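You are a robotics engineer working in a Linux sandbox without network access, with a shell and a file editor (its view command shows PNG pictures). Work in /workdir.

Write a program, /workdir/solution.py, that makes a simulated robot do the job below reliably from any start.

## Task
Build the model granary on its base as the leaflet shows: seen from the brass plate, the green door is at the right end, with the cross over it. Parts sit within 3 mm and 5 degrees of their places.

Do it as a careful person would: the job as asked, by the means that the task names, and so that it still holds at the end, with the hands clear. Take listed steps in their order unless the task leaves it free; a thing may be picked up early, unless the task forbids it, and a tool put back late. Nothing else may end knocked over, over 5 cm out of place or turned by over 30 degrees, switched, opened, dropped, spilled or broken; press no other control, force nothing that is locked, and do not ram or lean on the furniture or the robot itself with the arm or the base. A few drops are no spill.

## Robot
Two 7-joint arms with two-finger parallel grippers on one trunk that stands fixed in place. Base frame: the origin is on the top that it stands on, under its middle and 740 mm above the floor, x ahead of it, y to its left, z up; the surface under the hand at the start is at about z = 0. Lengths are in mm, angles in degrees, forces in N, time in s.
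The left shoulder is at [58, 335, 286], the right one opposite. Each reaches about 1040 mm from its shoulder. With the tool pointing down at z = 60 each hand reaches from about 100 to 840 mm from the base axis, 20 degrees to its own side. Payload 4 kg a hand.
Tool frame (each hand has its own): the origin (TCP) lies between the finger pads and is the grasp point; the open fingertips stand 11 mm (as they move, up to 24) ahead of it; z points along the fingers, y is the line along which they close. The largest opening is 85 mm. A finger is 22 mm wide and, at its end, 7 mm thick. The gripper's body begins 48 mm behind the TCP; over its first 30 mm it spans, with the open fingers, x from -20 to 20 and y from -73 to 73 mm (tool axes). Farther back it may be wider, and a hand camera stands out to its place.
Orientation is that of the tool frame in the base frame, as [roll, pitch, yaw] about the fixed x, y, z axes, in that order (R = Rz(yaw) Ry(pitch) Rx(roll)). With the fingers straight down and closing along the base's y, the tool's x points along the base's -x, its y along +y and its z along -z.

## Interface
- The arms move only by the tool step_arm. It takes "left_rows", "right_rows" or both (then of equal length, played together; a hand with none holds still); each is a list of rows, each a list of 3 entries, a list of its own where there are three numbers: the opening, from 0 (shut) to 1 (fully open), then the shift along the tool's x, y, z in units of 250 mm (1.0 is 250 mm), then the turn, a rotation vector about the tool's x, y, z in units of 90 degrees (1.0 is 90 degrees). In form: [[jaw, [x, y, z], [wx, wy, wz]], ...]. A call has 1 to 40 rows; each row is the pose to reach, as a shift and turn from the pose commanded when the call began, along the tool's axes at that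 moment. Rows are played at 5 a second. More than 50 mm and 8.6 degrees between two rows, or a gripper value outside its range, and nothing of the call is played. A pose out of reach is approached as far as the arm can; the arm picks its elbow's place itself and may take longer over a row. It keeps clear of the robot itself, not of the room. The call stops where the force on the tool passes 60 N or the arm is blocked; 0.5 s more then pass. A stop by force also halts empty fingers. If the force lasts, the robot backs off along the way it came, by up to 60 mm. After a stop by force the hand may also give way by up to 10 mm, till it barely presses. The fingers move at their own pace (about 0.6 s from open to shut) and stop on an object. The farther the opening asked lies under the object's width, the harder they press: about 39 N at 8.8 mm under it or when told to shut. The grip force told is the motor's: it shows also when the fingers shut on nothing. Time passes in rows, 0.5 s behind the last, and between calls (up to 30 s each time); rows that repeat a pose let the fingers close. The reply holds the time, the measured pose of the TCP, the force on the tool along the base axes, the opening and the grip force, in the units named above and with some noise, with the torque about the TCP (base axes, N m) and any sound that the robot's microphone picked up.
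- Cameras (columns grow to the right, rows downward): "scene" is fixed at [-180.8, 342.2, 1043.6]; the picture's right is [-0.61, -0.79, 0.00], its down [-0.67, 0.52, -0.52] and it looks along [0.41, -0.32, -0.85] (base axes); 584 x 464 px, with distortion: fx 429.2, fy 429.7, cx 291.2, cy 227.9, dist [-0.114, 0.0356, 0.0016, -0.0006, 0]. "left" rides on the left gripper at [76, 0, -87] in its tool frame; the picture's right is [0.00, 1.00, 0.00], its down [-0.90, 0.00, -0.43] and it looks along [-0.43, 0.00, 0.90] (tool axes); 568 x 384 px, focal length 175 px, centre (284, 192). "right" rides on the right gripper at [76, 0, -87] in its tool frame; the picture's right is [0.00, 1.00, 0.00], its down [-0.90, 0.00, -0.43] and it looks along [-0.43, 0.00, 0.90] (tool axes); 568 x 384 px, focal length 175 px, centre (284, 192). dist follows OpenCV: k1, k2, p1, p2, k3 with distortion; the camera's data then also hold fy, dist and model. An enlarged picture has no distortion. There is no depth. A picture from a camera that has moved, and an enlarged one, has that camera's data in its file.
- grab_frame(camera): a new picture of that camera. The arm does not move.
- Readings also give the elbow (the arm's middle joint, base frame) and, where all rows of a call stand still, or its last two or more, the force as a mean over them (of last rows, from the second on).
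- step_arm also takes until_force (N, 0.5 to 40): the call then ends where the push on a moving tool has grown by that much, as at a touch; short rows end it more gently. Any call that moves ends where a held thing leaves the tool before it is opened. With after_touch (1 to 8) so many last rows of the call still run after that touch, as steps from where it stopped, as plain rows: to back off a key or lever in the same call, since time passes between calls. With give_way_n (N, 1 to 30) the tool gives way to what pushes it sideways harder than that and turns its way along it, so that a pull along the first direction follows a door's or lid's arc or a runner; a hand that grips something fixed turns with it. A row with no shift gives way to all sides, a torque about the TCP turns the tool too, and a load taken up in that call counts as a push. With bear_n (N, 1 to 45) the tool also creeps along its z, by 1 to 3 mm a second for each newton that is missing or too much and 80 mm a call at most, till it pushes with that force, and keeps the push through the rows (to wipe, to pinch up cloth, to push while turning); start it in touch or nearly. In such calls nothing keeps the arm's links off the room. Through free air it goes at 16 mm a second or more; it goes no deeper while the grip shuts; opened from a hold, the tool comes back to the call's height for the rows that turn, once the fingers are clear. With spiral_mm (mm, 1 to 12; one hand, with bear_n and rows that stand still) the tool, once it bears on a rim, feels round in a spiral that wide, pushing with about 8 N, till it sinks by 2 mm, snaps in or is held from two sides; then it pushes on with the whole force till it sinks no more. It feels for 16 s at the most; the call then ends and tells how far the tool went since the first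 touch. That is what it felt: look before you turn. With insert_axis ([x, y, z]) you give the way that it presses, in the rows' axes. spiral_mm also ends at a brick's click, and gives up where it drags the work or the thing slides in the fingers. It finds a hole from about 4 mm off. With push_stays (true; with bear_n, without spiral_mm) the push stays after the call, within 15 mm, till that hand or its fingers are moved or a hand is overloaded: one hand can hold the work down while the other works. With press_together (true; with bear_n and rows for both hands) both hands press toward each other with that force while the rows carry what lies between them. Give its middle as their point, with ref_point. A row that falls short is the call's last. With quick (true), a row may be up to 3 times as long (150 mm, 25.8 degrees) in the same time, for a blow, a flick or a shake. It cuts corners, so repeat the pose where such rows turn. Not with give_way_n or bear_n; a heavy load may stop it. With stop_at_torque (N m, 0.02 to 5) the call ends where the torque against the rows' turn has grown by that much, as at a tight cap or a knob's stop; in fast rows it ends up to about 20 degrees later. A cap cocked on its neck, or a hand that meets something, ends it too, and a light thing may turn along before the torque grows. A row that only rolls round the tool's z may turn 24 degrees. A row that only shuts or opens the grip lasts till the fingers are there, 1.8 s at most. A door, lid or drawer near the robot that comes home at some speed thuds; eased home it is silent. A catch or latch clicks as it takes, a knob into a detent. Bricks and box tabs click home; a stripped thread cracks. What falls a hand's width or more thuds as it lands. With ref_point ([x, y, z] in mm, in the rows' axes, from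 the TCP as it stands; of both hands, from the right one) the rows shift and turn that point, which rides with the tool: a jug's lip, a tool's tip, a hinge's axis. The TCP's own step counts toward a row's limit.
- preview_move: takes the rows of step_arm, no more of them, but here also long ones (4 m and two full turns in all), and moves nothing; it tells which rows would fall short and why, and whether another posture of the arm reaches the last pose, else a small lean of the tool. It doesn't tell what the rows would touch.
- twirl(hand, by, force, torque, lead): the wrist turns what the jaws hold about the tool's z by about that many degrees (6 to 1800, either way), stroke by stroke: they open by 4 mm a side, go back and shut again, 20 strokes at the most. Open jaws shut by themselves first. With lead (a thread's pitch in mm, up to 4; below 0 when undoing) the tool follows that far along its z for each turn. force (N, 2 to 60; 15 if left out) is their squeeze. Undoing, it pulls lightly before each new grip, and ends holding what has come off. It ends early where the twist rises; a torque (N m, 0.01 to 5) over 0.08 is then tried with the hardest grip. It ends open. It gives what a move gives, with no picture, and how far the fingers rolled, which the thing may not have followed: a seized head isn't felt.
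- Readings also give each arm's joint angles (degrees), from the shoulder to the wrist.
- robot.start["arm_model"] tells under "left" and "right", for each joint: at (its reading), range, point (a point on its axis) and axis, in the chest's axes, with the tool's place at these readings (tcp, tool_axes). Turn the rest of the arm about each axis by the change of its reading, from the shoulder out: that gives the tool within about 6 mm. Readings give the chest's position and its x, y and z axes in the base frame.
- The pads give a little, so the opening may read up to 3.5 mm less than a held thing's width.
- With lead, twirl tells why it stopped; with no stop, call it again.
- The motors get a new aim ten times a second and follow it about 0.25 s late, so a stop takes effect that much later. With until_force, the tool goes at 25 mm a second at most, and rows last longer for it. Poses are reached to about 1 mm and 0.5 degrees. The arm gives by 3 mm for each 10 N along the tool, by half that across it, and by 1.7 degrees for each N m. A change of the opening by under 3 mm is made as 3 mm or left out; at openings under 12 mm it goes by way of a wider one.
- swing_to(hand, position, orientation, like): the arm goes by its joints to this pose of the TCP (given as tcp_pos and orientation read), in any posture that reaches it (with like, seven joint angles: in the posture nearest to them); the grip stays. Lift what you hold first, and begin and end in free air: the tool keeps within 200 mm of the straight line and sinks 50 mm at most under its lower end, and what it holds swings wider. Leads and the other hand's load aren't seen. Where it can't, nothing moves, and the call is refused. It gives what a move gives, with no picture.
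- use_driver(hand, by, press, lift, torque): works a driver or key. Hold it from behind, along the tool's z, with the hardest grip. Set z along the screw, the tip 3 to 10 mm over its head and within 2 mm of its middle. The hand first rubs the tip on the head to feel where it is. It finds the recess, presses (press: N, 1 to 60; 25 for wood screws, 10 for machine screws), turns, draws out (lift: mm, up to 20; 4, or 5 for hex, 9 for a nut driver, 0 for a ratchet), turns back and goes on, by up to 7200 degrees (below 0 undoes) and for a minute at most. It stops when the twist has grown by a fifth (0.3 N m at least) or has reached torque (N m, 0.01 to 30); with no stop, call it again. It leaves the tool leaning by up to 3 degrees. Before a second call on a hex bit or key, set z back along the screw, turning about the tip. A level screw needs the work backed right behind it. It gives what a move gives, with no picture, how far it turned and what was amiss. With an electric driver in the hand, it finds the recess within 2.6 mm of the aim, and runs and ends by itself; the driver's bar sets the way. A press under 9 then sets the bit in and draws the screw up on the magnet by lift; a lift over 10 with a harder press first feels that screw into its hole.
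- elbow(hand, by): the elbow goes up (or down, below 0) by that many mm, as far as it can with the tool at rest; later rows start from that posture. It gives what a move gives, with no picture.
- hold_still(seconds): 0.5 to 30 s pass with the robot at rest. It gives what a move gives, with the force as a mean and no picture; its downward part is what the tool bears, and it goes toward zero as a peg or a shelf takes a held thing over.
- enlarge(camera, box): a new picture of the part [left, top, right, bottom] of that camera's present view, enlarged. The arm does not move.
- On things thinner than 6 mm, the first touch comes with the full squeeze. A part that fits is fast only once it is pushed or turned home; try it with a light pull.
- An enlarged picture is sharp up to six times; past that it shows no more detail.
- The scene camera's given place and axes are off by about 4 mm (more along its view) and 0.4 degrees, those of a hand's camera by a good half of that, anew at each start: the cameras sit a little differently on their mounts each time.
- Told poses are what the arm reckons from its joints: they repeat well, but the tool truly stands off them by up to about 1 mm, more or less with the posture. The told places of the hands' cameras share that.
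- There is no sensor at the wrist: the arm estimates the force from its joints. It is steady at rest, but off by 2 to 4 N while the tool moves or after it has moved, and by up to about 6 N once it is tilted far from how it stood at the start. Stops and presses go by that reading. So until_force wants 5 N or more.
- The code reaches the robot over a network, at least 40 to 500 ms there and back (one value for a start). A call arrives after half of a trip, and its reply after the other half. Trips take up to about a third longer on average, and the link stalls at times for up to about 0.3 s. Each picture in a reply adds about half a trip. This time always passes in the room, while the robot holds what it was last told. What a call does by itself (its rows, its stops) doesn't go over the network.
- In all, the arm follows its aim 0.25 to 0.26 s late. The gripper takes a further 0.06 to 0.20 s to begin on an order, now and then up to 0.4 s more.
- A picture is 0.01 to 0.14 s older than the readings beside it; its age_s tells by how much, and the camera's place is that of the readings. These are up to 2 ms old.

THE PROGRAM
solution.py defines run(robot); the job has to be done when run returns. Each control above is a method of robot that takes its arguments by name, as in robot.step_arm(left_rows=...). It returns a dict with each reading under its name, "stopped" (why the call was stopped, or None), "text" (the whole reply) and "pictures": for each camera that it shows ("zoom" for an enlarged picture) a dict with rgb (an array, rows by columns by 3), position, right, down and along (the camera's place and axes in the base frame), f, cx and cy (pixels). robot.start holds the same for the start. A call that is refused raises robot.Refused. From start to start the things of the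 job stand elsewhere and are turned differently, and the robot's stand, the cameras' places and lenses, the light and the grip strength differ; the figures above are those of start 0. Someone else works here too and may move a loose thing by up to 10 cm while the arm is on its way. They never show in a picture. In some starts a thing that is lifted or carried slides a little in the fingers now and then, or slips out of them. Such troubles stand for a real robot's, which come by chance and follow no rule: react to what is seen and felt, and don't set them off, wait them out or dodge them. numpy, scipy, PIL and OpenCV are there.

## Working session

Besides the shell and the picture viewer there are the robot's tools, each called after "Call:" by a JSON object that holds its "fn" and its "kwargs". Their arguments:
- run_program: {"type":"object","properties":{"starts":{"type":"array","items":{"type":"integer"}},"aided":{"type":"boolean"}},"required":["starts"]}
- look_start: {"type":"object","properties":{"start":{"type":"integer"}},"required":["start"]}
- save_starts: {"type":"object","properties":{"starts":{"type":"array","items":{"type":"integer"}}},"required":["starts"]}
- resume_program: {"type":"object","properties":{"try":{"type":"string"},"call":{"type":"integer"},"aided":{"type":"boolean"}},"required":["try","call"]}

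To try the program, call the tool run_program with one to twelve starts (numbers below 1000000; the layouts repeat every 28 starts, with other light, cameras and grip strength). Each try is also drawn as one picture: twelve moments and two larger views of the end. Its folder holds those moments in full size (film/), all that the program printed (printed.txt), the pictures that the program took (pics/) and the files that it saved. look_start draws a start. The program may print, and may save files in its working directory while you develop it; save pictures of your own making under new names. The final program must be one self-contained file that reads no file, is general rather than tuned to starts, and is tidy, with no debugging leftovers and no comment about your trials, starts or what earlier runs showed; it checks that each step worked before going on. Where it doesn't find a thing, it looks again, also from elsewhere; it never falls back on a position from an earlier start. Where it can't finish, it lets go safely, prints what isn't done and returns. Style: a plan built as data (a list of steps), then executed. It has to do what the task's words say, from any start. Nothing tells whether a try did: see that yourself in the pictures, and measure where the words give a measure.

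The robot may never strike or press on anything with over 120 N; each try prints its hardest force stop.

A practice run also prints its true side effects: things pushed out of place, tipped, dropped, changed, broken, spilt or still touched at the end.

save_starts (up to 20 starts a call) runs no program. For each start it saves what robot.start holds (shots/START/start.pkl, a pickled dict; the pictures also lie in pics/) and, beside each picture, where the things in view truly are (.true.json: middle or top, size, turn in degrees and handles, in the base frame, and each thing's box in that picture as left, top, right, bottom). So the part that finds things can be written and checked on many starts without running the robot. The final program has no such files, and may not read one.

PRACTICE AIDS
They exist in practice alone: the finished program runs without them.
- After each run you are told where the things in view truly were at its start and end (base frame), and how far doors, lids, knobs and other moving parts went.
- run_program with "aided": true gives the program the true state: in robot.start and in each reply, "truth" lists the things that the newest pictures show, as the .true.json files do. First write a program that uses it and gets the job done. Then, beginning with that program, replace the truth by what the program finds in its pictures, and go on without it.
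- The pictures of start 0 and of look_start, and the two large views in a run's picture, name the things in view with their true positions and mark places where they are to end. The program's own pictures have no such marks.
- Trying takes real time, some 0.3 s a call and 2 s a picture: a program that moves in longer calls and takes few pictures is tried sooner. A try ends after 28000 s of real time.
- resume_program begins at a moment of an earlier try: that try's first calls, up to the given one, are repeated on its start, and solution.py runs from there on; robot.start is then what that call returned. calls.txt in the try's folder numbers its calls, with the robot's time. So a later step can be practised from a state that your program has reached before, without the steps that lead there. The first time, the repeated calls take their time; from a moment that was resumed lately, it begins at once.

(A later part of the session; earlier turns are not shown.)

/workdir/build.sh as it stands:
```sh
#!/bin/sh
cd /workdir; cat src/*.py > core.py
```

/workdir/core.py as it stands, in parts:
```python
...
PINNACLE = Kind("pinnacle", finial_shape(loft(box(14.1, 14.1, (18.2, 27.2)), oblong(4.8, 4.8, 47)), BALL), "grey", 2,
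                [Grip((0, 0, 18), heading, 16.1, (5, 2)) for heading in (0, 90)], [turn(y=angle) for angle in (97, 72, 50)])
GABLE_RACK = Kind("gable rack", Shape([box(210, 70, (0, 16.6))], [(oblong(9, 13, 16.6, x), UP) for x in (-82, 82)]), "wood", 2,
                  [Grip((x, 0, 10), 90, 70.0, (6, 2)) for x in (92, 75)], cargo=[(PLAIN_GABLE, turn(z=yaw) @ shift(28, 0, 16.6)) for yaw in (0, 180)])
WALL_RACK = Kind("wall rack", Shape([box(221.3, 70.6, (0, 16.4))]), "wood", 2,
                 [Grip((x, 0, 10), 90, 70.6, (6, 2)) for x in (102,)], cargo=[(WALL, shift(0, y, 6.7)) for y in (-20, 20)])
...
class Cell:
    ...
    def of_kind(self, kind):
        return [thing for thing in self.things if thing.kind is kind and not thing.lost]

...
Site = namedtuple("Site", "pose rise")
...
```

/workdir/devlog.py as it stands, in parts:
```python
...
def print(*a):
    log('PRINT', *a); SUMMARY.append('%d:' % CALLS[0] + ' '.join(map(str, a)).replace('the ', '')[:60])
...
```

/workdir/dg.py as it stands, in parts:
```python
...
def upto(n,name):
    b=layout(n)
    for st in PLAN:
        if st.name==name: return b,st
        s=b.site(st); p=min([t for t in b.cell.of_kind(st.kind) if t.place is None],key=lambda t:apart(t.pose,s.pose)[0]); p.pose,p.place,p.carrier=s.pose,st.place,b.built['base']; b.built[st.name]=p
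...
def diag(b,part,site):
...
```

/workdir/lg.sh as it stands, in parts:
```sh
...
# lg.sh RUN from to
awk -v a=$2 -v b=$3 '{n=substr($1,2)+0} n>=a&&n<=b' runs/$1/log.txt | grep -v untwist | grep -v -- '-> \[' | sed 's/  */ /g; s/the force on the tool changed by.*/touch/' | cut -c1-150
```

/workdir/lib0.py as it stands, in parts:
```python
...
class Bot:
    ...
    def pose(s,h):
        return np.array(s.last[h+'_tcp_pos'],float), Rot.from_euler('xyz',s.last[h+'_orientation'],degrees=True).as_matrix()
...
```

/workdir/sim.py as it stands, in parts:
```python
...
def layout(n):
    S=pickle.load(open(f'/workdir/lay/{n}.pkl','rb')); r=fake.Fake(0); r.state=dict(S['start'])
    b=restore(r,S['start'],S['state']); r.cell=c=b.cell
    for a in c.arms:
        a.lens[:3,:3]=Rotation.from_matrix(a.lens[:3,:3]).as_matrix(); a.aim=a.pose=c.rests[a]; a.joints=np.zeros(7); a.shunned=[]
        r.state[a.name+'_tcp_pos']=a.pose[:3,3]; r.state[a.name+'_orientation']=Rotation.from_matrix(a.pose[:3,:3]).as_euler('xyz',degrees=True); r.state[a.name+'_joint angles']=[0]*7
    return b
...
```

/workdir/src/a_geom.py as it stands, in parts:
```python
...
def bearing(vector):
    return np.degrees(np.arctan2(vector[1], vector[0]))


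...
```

```bash
cd /workdir; cat sf.py dev.py ev.py; sed -n 1,40p e12.py; ls runs | tr '\n' ' '; df -h . | tail -1; du -sh runs
```

```text
from dev import *
import sys
a=[x for x in sys.argv[2:] if not x.startswith('-')]
run=sorted(glob.glob('runs/'+sys.argv[1]))[-1]
if '-v' in sys.argv: sheet([draw(runview(run,int(n)),[],gain=1.3) for n in a],min(len(a),2 if len(a)<5 else 3),sc=1 if len(a)<5 else .75)
else: showfits(run,list(map(int,a)),2 if '-2' in sys.argv else 3,prior='-p' in sys.argv,sc=1 if '-2' in sys.argv else .75)
from core import *
import pickle, glob, os
from scipy.optimize import least_squares
np.set_printoptions(precision=2,suppress=True,linewidth=160)
def loadview(f,mount=np.eye(4)):
    d=pickle.load(open(f,'rb')); P=d['pose']
    v=View(dict(rgb=d['rgb'],right=P[:3,0],down=P[:3,1],along=P[:3,2],position=P[:3,3],f=d['focus'],cx=d['centre'][0]+.5,cy=d['centre'][1]+.5),mount,[Body(s,d['tool']) for s in gripper(d['width'])])
    v.told=P; v.tool=d['tool']; v.name=f.split('/')[-1][:-4]; v.d=d; return v
def draw(v,bodies,sc=1,others=(),col=(255,0,255),gain=1.0):
    im=cv2.resize(v.rgb,None,fx=sc,fy=sc,interpolation=cv2.INTER_CUBIC) if sc!=1 else v.rgb.copy()
    if gain!=1: im=np.clip(im*float(gain),0,255).astype(np.uint8)
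    for b in bodies:
        P,_=edge_points(b,v,[o for o in bodies if o is not b]+list(others),5.0/sc)
        for u in v.project(P): cv2.circle(im,tuple(np.round(((u+.5)*sc-.5)*8).astype(int)),5,col,-1,cv2.LINE_AA,3)
    cv2.putText(im,getattr(v,'name',''),(3,14),0,.5,(255,255,0),1)
    return im
def sheet(ims,n,out='v/a.png',sc=1):
    ims=list(ims)
    while len(ims)%n: ims.append(ims[0]*0)
    im=np.vstack([np.hstack(ims[i:i+n]) for i in range(0,len(ims),n)])
    if sc!=1: im=cv2.resize(im,None,fx=sc,fy=sc,interpolation=cv2.INTER_AREA)
    cv2.imwrite(out,im[...,::-1])
def vray(v,u,w): return unit(v.pose[:3,:3]@np.array([(u-v.centre[0])/v.focus,(w-v.centre[1])/v.focus,1]))
def vonz(v,u,w,z): d=vray(v,u,w); return v.eye+d*(z-v.eye[2])/d[2]
def vtri(*obs):
    A=np.zeros((3,3)); b=np.zeros(3)
    for v,u,w in obs:
        d=vray(v,u,w); M=np.eye(3)-np.outer(d,d); A+=M; b+=M@v.eye
    return np.linalg.solve(A,b)
def ba(fn,par,pose,views,slack=(1,1,0,0,0,1),mount=None,fixed=(),reaches=(10,6,4,3),pervis=0.4,others=()):
    """fit shape parameters, pose, (mount) and a small offset per camera pose"""
    par=dict(par); keys=[k for k in par if k not in fixed]; ax=freedom(slack,pose)
    groups=sorted({tuple(v.tool[:3,3].round(0)) for v in views}); gi=[groups.index(tuple(v.tool[:3,3].round(0))) for v in views]
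    base=[v.told if mount is not None else v.pose.copy() for v in views]
    x0=np.concatenate([[par[k] for k in keys],np.zeros(ax.shape[1]),np.zeros(6),np.zeros(3*len(groups))]); x=x0.copy()
    n1=len(keys); n2=n1+ax.shape[1]; cache={}
    def state(x):
        key=tuple(x[:n1])
        if key not in cache: cache[key]=fn(**{**par,**dict(zip(keys,x[:n1]))})
        M=nudge(np.eye(4),x[n2:n2+6]) if mount is not None else np.eye(4)
        for v,b,g in zip(views,base,gi):
            v.pose=shift(*x[n2+6+3*g:n2+9+3*g])@b@M; v.eye=v.pose[:3,3]
        return Body(cache[key],nudge(pose,ax@x[n1:n2])),M
    for reach in reaches:
        body,_=state(x); meas=[]
        for v in views:
            t=trace(body,v,list(others),reach,9.0)
            if t is None: meas.append(None); continue
            o,m=nearest_edges(t); k=m>.3
            meas.append((t.pixels[k]+t.normals[k]*o[k,None],t.points[k],np.sqrt(m[k]),t.normals[k]))
        def res(x):
            body,_=state(x); E=carry(body.pose,body.shape.edges[:,:2]); out=[]
            for v,m in zip(views,meas):
                if m is None or not len(m[0]): continue
                px,P,w,nr=m; d=E[:,1]-E[:,0]; Q=v.project(E); dq=unit(Q[:,1]-Q[:,0])
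                t=np.clip(((P[:,None]-E[:,0])*d).sum(2)/(d*d).sum(1),0,1)
                dist=np.linalg.norm(P[:,None]-E[:,0]-t[...,None]*d,axis=2)+5*np.abs(nr@dq.T)
                e=dist.argmin(1); n=dq[e]@np.array([[0,1],[-1,0.]]); n*=np.sign((n*nr).sum(1))[:,None]
                out.append(((px-Q[e,0])*n).sum(1)*w)
            out+= [(x[:n1]-x0[:n1])/10,x[n2:n2+6]/[3,3,3,.3,.3,.3],x[n2+6:]/pervis*3]
            return np.concatenate(out)
        for it in range(4):
            r=res(x); J=np.stack([(res(x+1e-2*e)-r)/1e-2 for e in np.eye(len(x))],1); J[np.abs(J)>60]=0
            w=1/(1+(r/(reach/4))**2); npri=len(x)-ax.shape[1]; w[-npri:]=1
            x=x-np.linalg.solve((J.T*w)@J+1e-3*np.eye(len(x)),(J.T*w)@r)
    body,M=state(x); par.update(zip(keys,x[:n1]))
    print({k:round(float(v),2) for k,v in par.items()}); print('pose',body.pose[:3,3],offset(np.eye(4),body.pose)[3:],'medres',np.median(np.abs(r)).round(2),'view offs rms',x[n2+6:].std().round(2))
    if mount is not None: print('mount',x[n2:n2+6], 'offs',x[n2+6:])
    return par,body,M
def toview(d,mount=np.eye(4)):
    P=d['pose']; v=View(dict(rgb=d['rgb'],right=P[:3,0],down=P[:3,1],along=P[:3,2],position=P[:3,3],f=d['focus'],cx=d['centre'][0]+.5,cy=d['centre'][1]+.5),mount,[Body(s,d['tool']) for s in gripper(d['width'])])
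    v.tool=d['tool']; v.d=d; v.hand=d['hand']; v.name=d['hand']; return v
def survey(s):
    D=pickle.load(open(sorted(glob.glob(f'runs/*_start{s}/survey.pkl'))[-1],'rb'))
    return [toview(d) for d in D if 'fingers' not in d],[toview(d) for d in D if 'fingers' in d]
def truth(s):
    import json
    return json.load(open(glob.glob(f'shots/{s%28}/pics/*scene.true.json')[0]))['things']
def survey2(s):
    "fake cell and the views of a saved first survey"
    import fake
    D=pickle.load(open(sorted(glob.glob(f'runs/*_start{s}/survey2.pkl'))[-1],'rb'))
    r=fake.Fake(s); r.start=D['start']; r.state=dict(r.start); c=Cell(r); r.cell=c
    W={a:[] for a in c.arms}
    for d in D['views']:
        v=toview(d)
        for a,(p,e,w) in zip(c.arms,d['arms']): a.pose,a.elbow,a.width=p,e,w
        c.screened(v); W[[a for a in c.arms if a.name==d['hand']][0]].append(v)
    return r,c,W
KINDS={k.name:k for k in globals().values() if isinstance(k,Kind)}
def loadfound(s):
    r,c,W=survey2(s); T,M=pickle.load(open(f'/tmp/found{s}.pkl','rb'))
    c.things=[Thing(KINDS[n],p) for n,p in T]
    for a,m in zip(c.arms,M):
        a.mount=m; a.tint=table_tint(W[a])
        for v in W[a]: v.remount(m); v.tint=a.tint
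    return r,c,W
def mosaic(c,V,level=5,cell=1.25):
    g=Grid(c.corners.min(0),c.corners.max(0),cell); acc=0; w=0
    for v in V:
        ok=(~ndimage.binary_dilation(v.silhouette(v.screens),iterations=3)).astype(np.float32)
        wt=g.rectify(v,ok,level)*( (v.eye[2]/np.linalg.norm(np.dstack([g.points-v.eye[:2],np.full(g.points.shape[:2],v.eye[2])]),axis=2))**20)
        acc=acc+g.rectify(v,v.rgb.astype(np.float32),level)*wt[...,None]; w=w+wt
    im=np.clip(acc/(w[...,None]+1e-9),0,255).astype(np.uint8).copy()
    for th in c.things:
        p=((carry(th.pose,th.shape.corners)[:,:2]-g.low)/cell).astype(np.int32); cv2.polylines(im,[cv2.convexHull(p)],True,(255,0,255),1)
    return np.ascontiguousarray(im.transpose(1,0,2)[::-1,::-1])
def runview(run,n,screens=3):
    d=pickle.load(open(f'{run}/views/{n:04d}.pkl','rb')); d['rgb']=cv2.imdecode(d['jpg'],-1); v=toview(d,d['mount']); v.tint=d['tint']; v.name=f"{n} {d['hand']}"
    if d['load'] and screens>2: v.screens.append(Body(KINDS[d['load'][0]].shape,d['tool']@d['load'][1]))
    return v
def showfits(run,ids,cols=3,gain=1.3,prior=False,sc=1):
    F=pickle.load(open(f'{run}/fits.pkl','rb')); ims=[]
    for i in ids:
        f=F[i]
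        for n,k in zip(f['views'],f['screens']):
            v=runview(run,n,k); v.name=f"#{i} {v.name} {f['kind']} su {f['support']:.2f}"
            ims.append(draw(v,[Body(KINDS[f['kind']].shape,f['prior' if prior else 'pose'])],others=[Body(KINDS[a].shape,b) for a,b in f['others']],gain=gain))
    sheet(ims,min(cols,len(ims)),sc=sc)
"true errors of the built parts in the base frame: ev.py RUNGLOB [-m: also my measuring error]"
from rs import *
MID={'pillar':38.5,'capstone':5.5,'floor':18.3,'door gable':42,'plain gable':42,'wall':32.5,'roof':28.7,'cross':30,'pinnacle':27}
for run in sorted(glob.glob('/workdir/runs/'+sys.argv[1])):
    if not os.path.exists(run+'/truth.pkl'): continue
    T=pickle.load(open(run+'/truth.pkl','rb')); S=pickle.load(open(sorted(glob.glob(run+'/states/*end.pkl'))[-1],'rb'))
    base=S['things'][S['built']['base']][1].copy(); tb=[t for n,t in T if t['name']=='granary base'][-1]; db=base[:2,3]-tb['centre'][:2]
    base[:2,3]-=db-np.clip(db,-.5,.5); base[2,3]=0; out=[]; worst=0
    for st in PLAN:
        if st.name in S['built']:
            kind,pose=S['things'][S['built'][st.name]][:2]; mine=carry(pose,[0,0,MID[kind]])
            c=[t for n,t in T if kind.split()[-1] in t['name'].split()[-1] and np.linalg.norm(np.subtract(t['centre'],mine))<14]
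            if not c: out.append(st.name[:4]+'?'); continue
            e=carry(inverse(base),c[-1]['centre'])-carry(st.place,[0,0,MID[kind]]); worst=max(worst,np.linalg.norm(e))
            if np.linalg.norm(e)>1.6 or c[-1]['tilt']>1: out.append('%s(%.1f %.1f %.1f%s)'%(st.name[:4],*e,' t%d'%c[-1]['tilt'] if c[-1]['tilt']>1 else '')+('m'+str((mine-c[-1]['centre']).round(1)) if '-m' in sys.argv else ''))
    print(run.split('/')[-1][4:],len(S['built'])-1,'worst %.1f'%worst,' '.join(out))
def from_layout(robot,n):
    S=pickle.loads(zlib.decompress(base64.b64decode(LAY[n]))); b=restore(robot,robot.start,S); c=b.cell
    for a in c.arms:
        a.read(robot.start); a.aim=a.pose; a.jaw=85.
        s=a.polar_now(); h=a.raised(s,335.); a.follow(a.arc(s,h)+a.arc(h,h*[1,1,1,0,0,0])); a.untwist()
    return b
def run(robot):
    robot=Spy(robot); b=from_layout(robot,0); c=b.cell; L,R=c.arms
    for kind,at,way in ((TRAY,(55,-46.5,0),(0,1,0)),(GABLE_RACK,(90,35,0),(0,-1,0)),(WALL_RACK,(110.6,0,0),(-1,0,0))):
        T=c.of_kind(kind)[0]; arm=R; arm.set_jaw(0.0); O=c.obstacles(arm); best=[]
        for S in T.kind.symmetries:
          for sg in (1,-1):
            m=np.array([1,sg,1]); w=(T.pose@S)[:3,:3]@(m*way); p=carry(T.pose@S,m*at)-w*20+4*UP
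            for yaw in (0,180):
                tool=shift(*p)@turn(z=bearing(w)+yaw)@DOWN@shift(z=-fingertip(0))
                if c.room(arm,tool,arm.hand(tool,0),O,6)>=6: best.append((arm.postures([tool])[0][0],len(best),tool,w))
        if not best: _print(kind.name,'no pose'); continue
        _,_,tool,w=min(best); reg=surroundings(T.body,30.); V=b.approach(arm,tool,130*UP,[T],reg); b.measure(T,V,(5,5,0,0,0,4),(3,3,0,0,0,3)); before=T.pose
        arm.move(tool,12.,until_force=8); r=arm.move(shift(*w*22)@tool,1.5,until_force=12); p1=arm.pose; f=arm.force; arm.move(tool,8.); arm.move(shift(z=130)@tool,15.)
        b.measure(T,b.two_views(arm,[T],reg),(14,14,0,0,0,12),(3,3,0,0,0,3)); _print(kind.name,str(r)[:40],f,'went',apart(tool,p1),offset(before,T.pose))
002_start1 004_start0 005_start0 006_start0 007_start28 008_start0 009_start0 010_start0 011_start0 012_start0 013_start0 013_start10 013_start24 014_start0 014_start10 014_start11 014_start13 014_start15 014_start2 014_start22 014_start23 014_start24 014_start26 014_start27 014_start7 015_start0 015_start11 015_start15 015_start2 016_start0 016_start1 016_start11 016_start15 016_start2 016_start3 017_start12 017_start14 017_start16 017_start17 017_start18 017_start19 017_start20 017_start4 017_start5 017_start6 017_start8 017_start9 018_start0 019_start10 019_start12 019_start13 019_start17 019_start18 019_start19 019_start20 019_start21 019_start23 019_start25 019_start6 019_start7 020_start0 021_start0 022_start0 /dev/vda        252G  3.5G   78G   5% /
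2.0G	runs
```

```bash
cd /workdir; export OMP_NUM_THREADS=1; sh build.sh; (timeout 500 python sim.py 22 24 > /tmp/s1.txt 2>&1 &) ; timeout 500 python sim.py 27 26 ; sleep 20; cat /tmp/s1.txt; cat map.py
```

```text
27 50s FAIL door gable gab:l2/20[-40.   0. -25.] pla:r5/40 wal:l4/40 cro:l21/10
26 59s pil:l6/30 cap:r5/10 cap:l5/0 FAIL cross pin:r23/34
22 56s [capstone 6: right arm finds no way to [ 549. -217.  136.]] [capstone 6: right arm finds no way to [ 553. -212.  136.]] cap:l5/10 doo:r12/0 FAIL back wall cro:l5/30 pin:r5/30
24 36s pil:l5/40x FAIL door gable FAIL plain gable FAIL pinnacle
"top view sketches of layouts"
from sim import *
def sketch(b,name,sc=.42):
    c=b.cell; im=np.full((480,720,3),255,np.uint8); px=lambda p: np.column_stack([360-np.atleast_2d(p)[:,1]*sc,400-np.atleast_2d(p)[:,0]*sc]).astype(np.int32)
    cv2.fillPoly(im,[px(c.corners)],(200,230,200))
    for a in c.arms:
        for r in (49,728): cv2.circle(im,tuple(px(a.shoulder)[0]),int(r*sc),(120,120,255),1)
        cv2.drawMarker(im,tuple(px(c.rests[a][:3,3])[0]),(0,0,255),0,8)
    for t,col in [(Body(MAST,np.eye(4)),(0,0,0))]+[(t.body,{'red':(200,60,40),'wood':(210,170,90),'grey':(110,110,110)}[t.kind.paint]) for t in c.things if not t.lost]:
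        for s in t.shape.solids: cv2.polylines(im,[cv2.convexHull(px(carry(t.pose,s.corners)))],True,col,1)
    cv2.putText(im,str(name),(4,20),0,.7,(0,0,0),2); return im
if __name__=='__main__': dev.sheet([sketch(layout(n),n) for n in sys.argv[1:]],2)
```

```bash
cd /workdir; export OMP_NUM_THREADS=1; python map.py 22 24 26 27 && echo ok
```

```text
ok
```

View /workdir/v/a.png

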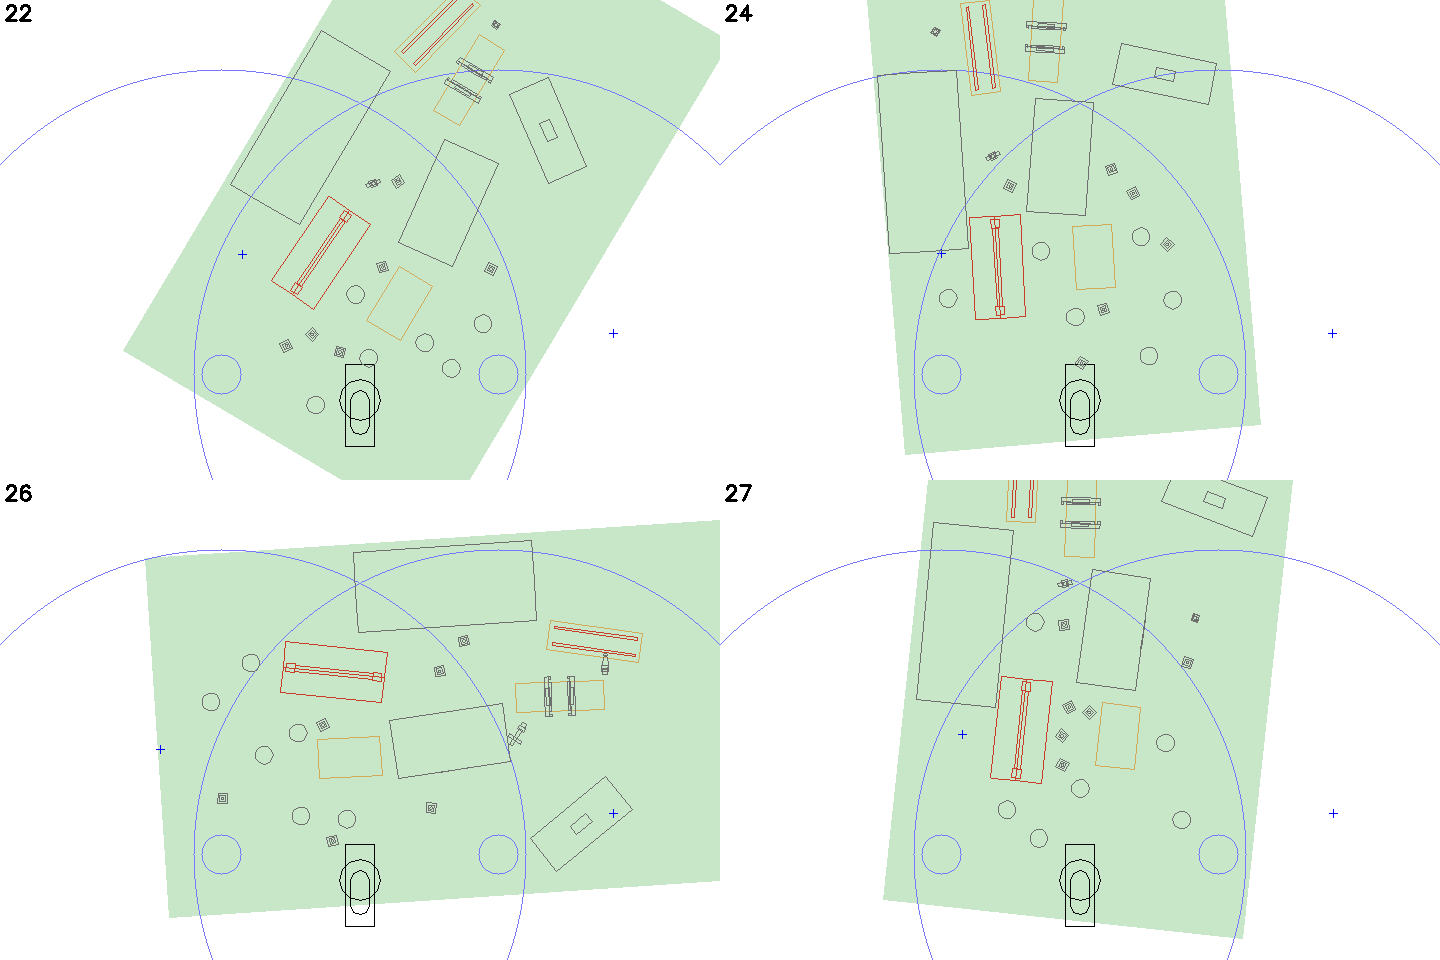

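```bash
cd /workdir; cat e11.py | head -40; cat runs/018_start0/printed.txt | cut -c1-250 | head -40; cat dg.py t35.py
```

```text
def both(robot,cell,goals,preview=False):
    L=[between(a.aim,g,40.0) for a,g in zip(cell.arms,goals)]; n=max(map(len,L)); rows={}
    for a,l in zip(cell.arms,L): rows.update(a.rows(l+l[-1:]*(n-len(l))))
    if preview: return robot.preview_move(**rows)['text'][:200]
    r=robot.step_arm(**rows)
    for a in cell.arms: a.read(r); a.aim=a.pose
    return r['stopped'],[l[:200] for l in r['text'].split('\n') if not l.startswith(('left_','right_','chest','time'))]
def run(robot):
    c=Cell(robot); L,R=c.arms
    for a in c.arms:
        s=a.polar_now(); h=a.raised(s,335.); a.follow(a.arc(s,h)+a.arc(h,h*[1,1,1,0,0,0])); j=a.joints; a.untwist(); _print('untwist',j,a.joints,offset(a.aim,a.pose))
    for a in c.arms: c.follow_route(a,c.rests[a],[]); a.untwist()
    P=shift(430,0,330)
    for name,tl,tr,wl,wr in (('facing',turn(x=-90)@DOWN@turn(z=180),turn(x=90)@DOWN@turn(z=90),42,55),('perp',DOWN@turn(z=180),turn(x=90)@DOWN@turn(z=180),16,40),('vee',turn(x=-35)@DOWN@turn(z=90),turn(x=35)@DOWN@turn(z=-90),16,30)):
        L.set_jaw(wl); R.set_jaw(wr)
        for a,t in ((L,tl),(R,tr)):
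            ok=c.follow_route(a,P@t@shift(z=-110),[]); _print(name,a.name,ok,a.joints)
        for d in (80,60,45,35,28,22,16):
            G=[P@tl@shift(z=-d),P@tr@shift(z=-d)]
            B=[[Body(s,g) for s in (*gripper(w),CAMERA_CASE)] for g,w in zip(G,(wl,wr))]
            gap=clearance(np.vstack([carry(b.pose,b.shape.skin(3.0)) for b in B[0]]),B[1],200)
            if gap<5: break
            _print(' ',d,'gap %.0f'%gap,both(robot,c,G,True)); _print('    ',both(robot,c,G),[offset(g,a.pose)[:3] for g,a in zip(G,c.arms)],L.force)
        robot.grab_frame(camera='scene')
        both(robot,c,[P@tl@shift(z=-130),P@tr@shift(z=-130)])
        for a in c.arms: c.follow_route(a,c.rests[a],[]); a.untwist()
untwist [  2.4  13.  -24.9  87.9   5.4  80.5  -5.7] [18.1 11.5 -4.8 88.5  0.9 80.2 -0.7] [ 0.1   0.2  -0.3  -0.05  0.13 -0.04]
untwist [ 12.1  14.  -15.6  85.7   3.6  80.9  -3.8] [21.4 13.4 -3.4 85.9  0.7 80.9 -0.7] [ 0.3  -0.1   0.3   0.05  0.13 -0.12]
facing left True [-32.9  41.7 -27.1 118.6 -72.   79.1  63.4]
facing right True [-32.8  41.5 -27.1 118.5 -71.9  79.  153.1]
  80 gap 118 every row is in reach
     (None, ["left joints allow a turn about the tool's z of: [250.0, -240.0]", "right joints allow a turn about the tool's z of: [330.0, -20.0]"]) [array([-0.7,  0. ,  0.2]), array([-0.6,  0.2,  0.3])] [-1.3  0.9 -2.3]
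  60 gap 78 every row is in reach
     (None, ["left joints allow a turn about the tool's z of: [110.0, -240.0]", "right joints allow a turn about the tool's z of: [330.0, -20.0]"]) [array([ 0.1, -0.1, -0.6]), array([ 0.3,  0.3, -0.7])] [ 1.4  0.5 -3. ]
  45 gap 48 every row is in reach
     (None, ["left joints allow a turn about the tool's z of: [110.0, -240.0]", "right joints allow a turn about the tool's z of: [330.0, -20.0]"]) [array([ 0.4, -0.1,  0.4]), array([ 0.4, -0.3,  0.6])] [ 1.4  0.1 -1.9]
  35 gap 28 every row is in reach
     (None, ["left joints allow a turn about the tool's z of: [110.0, -240.0]", "right joints allow a turn about the tool's z of: [330.0, -20.0]"]) [array([ 0.6,  0.6, -0.3]), array([-0.3, -0.7, -0.2])] [ 0.4  2.  -2.6]
  28 gap 16 every row is in reach
     (None, ["left joints allow a turn about the tool's z of: [110.0, -240.0]", "right joints allow a turn about the tool's z of: [330.0, -20.0]"]) [array([-0.4, -1.1, -0.3]), array([0.2, 1.1, 0.1])] [-0.5 -0.2 -1.1]
  22 gap 16 every row is in reach
     (None, ["left joints allow a turn about the tool's z of: [110.0, -240.0]", "right joints allow a turn about the tool's z of: [330.0, -20.0]"]) [array([0.1, 0.6, 0.5]), array([-0.3, -0.3,  0. ])] [ 0.5  1.  -1.3]
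  16 gap 16 every row is in reach
     (None, ["left joints allow a turn about the tool's z of: [110.0, -240.0]", "right joints allow a turn about the tool's z of: [330.0, -20.0]"]) [array([-0.6, -0.1, -0.6]), array([ 0.2, -0.3, -0.3])] [ 0.8 -0.1 -2.7]
perp left True [ 34.3  28.3 -15.9  45.7   7.8 106.6 -46.3]
perp right True [-29.   40.3 -21.6 118.9 -73.4  82.6  64.4]
  80 gap 35 every row is in reach
     (None, ["left joints allow a turn about the tool's z of: [240.0, -140.0]", "right joints allow a turn about the tool's z of: [240.0, -110.0]"]) [array([0. , 0.2, 0.6]), array([-0.2, -0.3,  0.1])] [ 0.2 -1.  -2.9]
  60 gap 15 every row is in reach
     (None, ["left joints allow a turn about the tool's z of: [250.0, -140.0]", "right joints allow a turn about the tool's z of: [240.0, -110.0]"]) [array([ 0.5, -0.6,  0. ]), array([ 0.1,  1.3, -0.1])] [-1.8 -2.   1.2]
vee left True [  5.8   9.7  -9.3  85.4 -33.   77.4 -99.6]
vee right True [ -10.    11.1  -28.9   85.1  -28.9   75.3 -102.9]
  80 gap 38 every row is in reach
     (None, ["left joints allow a turn about the tool's z of: [360.0, -80.0]", "right joints allow a turn about the tool's z of: [70.0, -360.0]"]) [array([ 0.  ,  0.31, -0.23]), array([-0.6 , -0.11, -0.13])] [ 0.7  1.1 -1.9]
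  60 gap 19 every row is in reach
     (None, ["left joints allow a turn about the tool's z of: [360.0, -80.0]", "right joints allow a turn about the tool's z of: [70.0, -360.0]"]) [array([-0.1 , -0.01,  0.45]), array([ 0.3 , -0.09, -0.65])] [ 0.3 -0.9 -2.4]
from sim import *
import collections
def upto(n,name):
    b=layout(n)
    for st in PLAN:
        if st.name==name: return b,st
        s=b.site(st); p=min([t for t in b.cell.of_kind(st.kind) if t.place is None],key=lambda t:apart(t.pose,s.pose)[0]); p.pose,p.place,p.carrier=s.pose,st.place,b.built['base']; b.built[st.name]=p
def why(c,P,arm,T,w,way):
    for share in (0,.2,.6,1):
        pose=shift(*share*way)@T; hand=[Body(s,pose) for s in (*gripper(w+GAP),gripper(w)[0])]+[Body(CAMERA_CASE,pose)]; O=P.obstacles[arm]
        (st,),(el,)=arm.postures([pose]); fore=np.linspace(el,carry(pose,-WRIST*UP),5); cs=np.vstack([carry(b.pose,b.shape.corners) for b in hand])
        if not np.isfinite(st): return 'posture%g'%share
        if not c.within_bounds(cs) or not c.within_bounds(fore,40): return 'bounds'
        if clearance(fore,O.tall,70)<70: return 'forearm'
        if min(lowest(hand[1]),lowest(hand[-1]))<6: return 'low'
        for b in O.bodies:
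            if c.room(arm,pose,hand[:-1],Obstacles([b],carry(b.pose,b.shape.skin(5.0 if b.shape.radius<160 else 14.)),[]),3)<1.5: return SHAPES.get(id(b.shape),'robot')+'%g'%share
def diag(b,part,site):
    c=b.cell; P=Planner(c,part)
    for arm in c.arms:
        tools,st=P.strains(arm,part.kind.grasps,site); res=collections.Counter(); ok=[]
        for k,j in np.argwhere(np.isfinite(st))[:400]:
            g=part.kind.grasps[k]; T=tools[k,j]; way=(max(site.rise,engagement(Body(part.shape,site.pose),T,g.width,UP))+HOVER)*UP; t=P.tightness(arm,T,g.width,way)
            if np.isfinite(t): ok.append('%.1f+%.1f+%.1f/%d'%(g.cost,st[k,j],t,round(tilt_of(T))))
            else: res[why(c,P,arm,T,g.width,way)]+=1
        print('  ',arm.name,'of',st.size,dict(res),len(ok),sorted(ok,key=lambda s:eval(s.split('/')[0]))[:5])
if __name__=='__main__':
    b,st=upto(sys.argv[1],sys.argv[2])
    for p in b.cell.of_kind(st.kind):
        if p.place is None:
            print('pick',p.pose[:3,3],bearing(p.pose[:,0]),p.pose[:3,2]); diag(b,p,Site(p.pose,p.sunk))
            print('put',b.site(st).pose[:3,3]); diag(b,p,b.site(st))
            if p.carrier: print('rack',p.carrier.pose[:3,3],bearing(p.carrier.pose[:,0])); diag(b,p.carrier,Site(p.carrier.pose,0))
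from dg import *
import map as M
ims=[]
for n in (20,):
    b=state('019_start%d'%n); st=[s for s in PLAN if s.name=='pinnacle'][0]; p=b.cell.of_kind(PINNACLE)[0]
    for a in b.cell.arms: a.shunned=[]
    print(n,p.pose[:3,3],bearing(p.pose[:,0])); diag(b,p,Site(p.pose,0)); diag(b,p,b.site(st)); ims.append(M.sketch(b,n))
dev.sheet(ims,2)
```

```bash
cd /workdir; export OMP_NUM_THREADS=1; sed -i 's/        if st.name==name: return b,st/        if st.name==name: return b,st\n        if not isinstance(st,Put): continue/' dg.py; cat > t36.py <<'E'
from dg import *
for n in (20,23,24):
    b=layout(n); ps=b.cell.of_kind(PINNACLE)
    print(n,[ (p.pose[:3,3],bearing(p.pose[:,0])) for p in ps])
    if ps:
        diag(b,ps[0],Site(ps[0].pose,0)); b,st=upto(n,'pinnacle'); p=b.cell.of_kind(PINNACLE)[0]; print(' late'); diag(b,p,Site(p.pose,0))
for n,k in ((24,GABLE_RACK),(27,GABLE_RACK),(22,WALL_RACK)):
    b=layout(n); p=b.cell.of_kind(k)[0]; print(n,k.name,p.pose[:3,3],bearing(p.pose[:,0])); diag(b,p,Site(p.pose,0))
E
python t36.py; python map.py 20 23 && echo ok
```

```text
20 [(array([ 145.07, -250.46,    0.  ]), np.float64(33.95699131387444))]
   left of 1160 {'forearm': 251, 'robot0': 47, 'low': 44, 'base0': 6} 52 ['0.5+3.6+0.0/10', '0.9+3.4+0.0/20', '0.8+3.6+0.0/20', '1.0+3.5+0.0/10', '1.0+3.7+0.0/10']
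   right of 1160 {'forearm': 118, 'low': 192, 'base0': 29} 61 ['1.4+0.0+0.0/30', '1.4+0.3+0.0/30', '1.8+0.0+0.0/30', '1.8+0.0+0.0/30', '2.1+0.0+0.0/30']
 late
   left of 1160 {'forearm': 251, 'roof0': 63, 'robot0': 23, 'low': 44, 'base0': 6, 'floor0': 1} 12 ['0.9+3.4+0.0/20', '0.4+3.5+1.0/20', '1.6+3.4+0.0/20', '1.1+3.5+0.5/20', '2.0+3.3+0.0/20']
   right of 1160 {'forearm': 118, 'low': 192, 'base0': 29, 'roof0': 61} 0 []
23 []
24 [(array([877.11, 344.03,   0.  ]), np.float64(61.12291185182791))]
   left of 1160 {'bounds': 140, 'forearm': 16, 'low': 12, 'wall rack0': 7, 'leaflet0': 13} 0 []
   right of 1160 {} 0 []
 late
   left of 1160 {'bounds': 140, 'forearm': 16, 'low': 12, 'wall rack0': 4, 'leaflet0': 7, 'roof0': 9} 0 []
   right of 1160 {} 0 []
24 gable rack [863.16  81.51   0.  ] -3.3513395354051934
   left of 392 {'base0': 8, 'low': 24} 58 ['0.1+0.0+0.0/10', '0.6+0.0+0.0/10', '0.6+0.0+0.0/10', '0.8+0.0+0.0/10', '0.9+0.0+0.0/20']
   right of 392 {'base0': 8, 'low': 24} 26 ['1.4+0.2+0.0/30', '1.7+0.2+0.0/30', '1.8+0.4+0.0/30', '2.1+0.2+0.0/30', '2.1+0.3+0.0/30']
27 gable rack [873.75  -1.51   0.  ] -1.4053048777809594
   left of 392 {'cross0': 12, 'base0': 4, 'low': 24} 32 ['0.9+0.0+0.0/20', '1.1+0.0+0.0/20', '1.4+0.0+0.0/30', '1.6+0.0+0.0/20', '1.6+0.0+0.0/20']
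   right of 392 {'cross0': 12, 'base0': 4, 'low': 24} 32 ['0.9+0.0+0.0/20', '1.1+0.0+0.0/20', '1.4+0.0+0.0/30', '1.6+0.0+0.0/20', '1.6+0.0+0.0/20']
22 wall rack [ 884.27 -185.21    0.  ] -44.40602430465496
   left of 156 {'leaflet0': 5, 'forearm': 15, 'bounds': 8} 0 []
   right of 156 {'leaflet0': 5, 'forearm': 19} 0 []
ok
```

View /workdir/v/a.png

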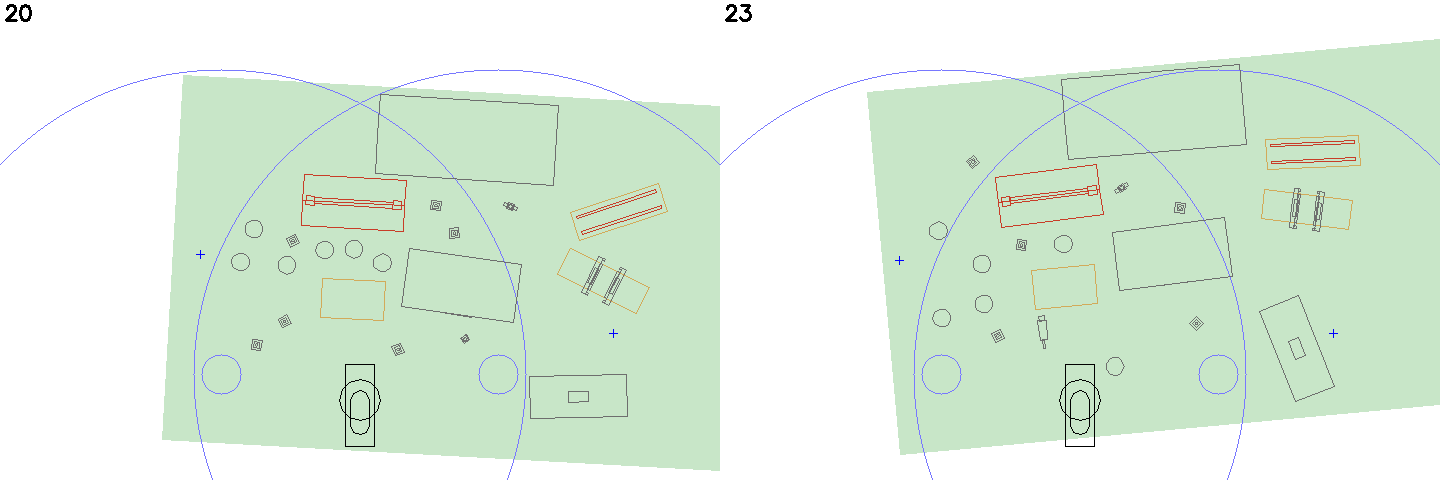

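```bash
cd /workdir; for f in runs/01[6-9]*/log.txt; do awk -v f=$f '/ jaw /{j=$1 $2} / pick /{p=$0} /SLIP/{print f, "grip", j, $0; print "      ", substr(p,1,170)}' $f; done | sed 's/  */ /g; s/runs\///; s/\/log.txt//' | cut -c1-200; echo; grep -h -c "is not where" runs/01[6-9]*/log.txt | tr '\n' ' '; grep "is not where\| found \| search " runs/01[79]*/log.txt | sed 's/  */ /g; s/runs\///; s/\/log.txt//' | cut -c1-140 | head -50
```

```text
016_start0 grip [304371s] [309 377s] SLIP capstone at [381.09 7.63 126.31] width 31.7
 [291 352s] pick capstone [346.49 172.18 0. ] left cost 1.0 tilt 0 width 41.9
016_start15 grip [86156s] [91 164s] SLIP pillar at [238.64 82.16 59.42] width 10.8
 [73 101s] pick pillar [167.27 31.53 0. ] left cost 0.0 tilt 0 width 20.8
016_start2 grip [84121s] [89 126s] SLIP pillar at [249.13 280.62 58.77] width 10.8
 [72 74s] pick pillar [240.03 283.06 0. ] left cost 0.5 tilt 20 width 21.1
017_start18 grip [199265s] [204 269s] SLIP pillar at [315.19 25.46 59.77] width 10.5
 [189 254s] pick pillar [247.05 120.82 0. ] right cost 0.6 tilt 0 width 20.8 exit [0. 0. 1.] to [ 308.8 -263.38 11.85]
017_start18 grip [364474s] [369 479s] SLIP capstone at [245.82 212.1 159.76] width 32.0
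 [353 461s] pick capstone [244.64 210.15 0. ] right cost 2.4 tilt 0 width 41.9 exit [0. 0. 1.] to [ 385.03 -248.86 67.11]
017_start18 grip [401524s] [406 528s] SLIP capstone at [343.94 81.2 125.55] width 31.6
 [388 504s] pick capstone [247.07 205.37 0. ] right cost 2.3 tilt 0 width 41.9 exit [0. 0. 1.] to [ 385.03 -248.86 67.11]
017_start5 grip [172250s] [177 253s] SLIP pillar at [356.7 9.3 37.33] width 10.4
 [161 235s] pick pillar [356.33 8.47 0. ] right cost 0.0 tilt 0 width 20.8 exit [0. 0. 1.] to [ 346.8 -291.65 11.74]
017_start5 grip [541727s] [546 731s] SLIP plain gable at [ 488.71 -509.93 136.06] width 6.8
 [530 712s] pick plain gable [ 489.28 -510.44 16.6 ] right cost 0.0 tilt 0 width 16.0 exit [0. 0. 1.] to [ 437.06 -232.62 90.86]
019_start13 grip [139267s] [149 282s] SLIP pillar at [334.3 -80.09 58.81] width 10.5
 [123 236s] pick pillar [ 452.48 -125.67 0. ] right cost 0.0 tilt 0 width 20.8 exit [0. 0. 1.] to [334.76 -36.25 11.46]
019_start18 grip [265330s] [267 332s] SLIP pillar at [169.57 134.45 29.93] width 11.2
 [253 317s] pick pillar [167.72 133.22 0. ] right cost 0.7 tilt 0 width 20.8 exit [0. 0. 1.] to [ 319.99 -320.25 11.76]
019_start20 grip [222283s] [227 288s] SLIP pillar at [258.98 65.01 129.23] width 11.6
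 [210 268s] pick pillar [187.04 179.66 0. ] right cost 2.0 tilt 20 width 21.1 exit [0. 0. 1.] to [ 232. -314.62 12.19]
019_start20 grip [569691s] [574 697s] SLIP capstone at [383.87 181.77 125.43] width 30.8
 [554 673s] pick capstone [328.73 284.43 0. ] right cost 6.4 tilt 10 width 41.9 exit [0. 0. 1.] to [ 289.87 -322.79 67.92]
019_start20 grip [647789s] [652 792s] SLIP floor at [ 8. -519.33 120.28] width 15.7
 [634 772s] pick floor [ 8.23 -520.02 0. ] right cost 1.2 tilt 20 width 25.0 exit [0. 0. 1.] to [ 271.89 -241.78 79.25]
019_start21 grip [640753s] [675 805s] SLIP wall at [351.82 71.62 200.69] width 0.0
 [628 734s] pick wall [ 517.85 -307.11 6.7 ] right cost 0.1 tilt 0 width 6.1 exit [0. 0. 1.] to [221.71 70.97 91.19]

0 0 0 0 0 0 0 0 1 2 0 0 0 0 0 0 0 0 0 0 0 1 0 0 0 0 1 017_start16:[667 1080s] PRINT pinnacle: the pinnacle is not where it was
017_start16:[669 1084s] search pinnacle [ 682.86 -398.06 0. ]
017_start16:[682 1102s] found pinnacle [ 684.36 -398.41 0. ] up [0. 0. 1.] lost []
017_start18:[206 271s] search pillar [315.19 25.46 59.77]
017_start18:[224 298s] found pillar [251.79 111.57 11.42] up [-0.89 0.46 -0.04] lost []
017_start18:[371 481s] search capstone [245.82 212.1 159.76]
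017_start18:[388 504s] found capstone [247.07 205.37 0. ] up [0. 0. 1.] lost []
017_start18:[408 531s] search capstone [343.94 81.2 125.55]
017_start18:[423 551s] found capstone [309.59 128.57 0. ] up [0. 0. 1.] lost []
017_start18:[696 896s] PRINT front wall: the door gable is not where it was
017_start18:[696 896s] search base [ 391.15 -277.1 -0.37]
017_start18:[714 916s] found base [ 389.47 -277.61 0. ] up [0. 0. 1.] lost []
017_start18:[722 928s] PRINT front wall: the door gable is not where it was
017_start5:[179 256s] search pillar [356.7 9.3 37.33]
017_start5:[196 279s] found pillar [356.16 9.82 0. ] up [0. 0. 1.] lost []
017_start5:[548 734s] search plain gable [ 488.71 -509.93 136.06]
019_start13:[151 286s] search pillar [334.3 -80.09 58.81]
019_start18:[269 335s] search pillar [169.57 134.45 29.93]
019_start18:[288 358s] found pillar [168.36 133.06 0. ] up [0. 0. 1.] lost []
019_start20:[229 290s] search pillar [258.98 65.01 129.23]
019_start20:[250 319s] found pillar [264.76 105.5 12.5 ] up [ 1. -0.02 -0.08] lost []
019_start20:[360 476s] PRINT capstone 1: the capstone is not where it was
019_start20:[362 478s] search capstone [327.83 -53.23 1.88]
019_start20:[381 500s] found capstone [360.85 -74.37 0. ] up [0. 0. 1.] lost []
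019_start20:[576 699s] search capstone [383.87 181.77 125.43]
019_start20:[595 727s] found capstone [372.31 219.79 0. ] up [0. 0. 1.] lost []
019_start20:[654 795s] search floor [ 8. -519.33 120.28]
019_start20:[671 811s] found floor [ 7.57 -519.55 0. ] up [0. 0. 1.] lost []
019_start21:[677 807s] search wall [351.82 71.62 200.69]
019_start7:[825 1084s] PRINT cross: the cross is not where it was
019_start7:[827 1087s] search cross [ 57.44 192. 204.67]
```

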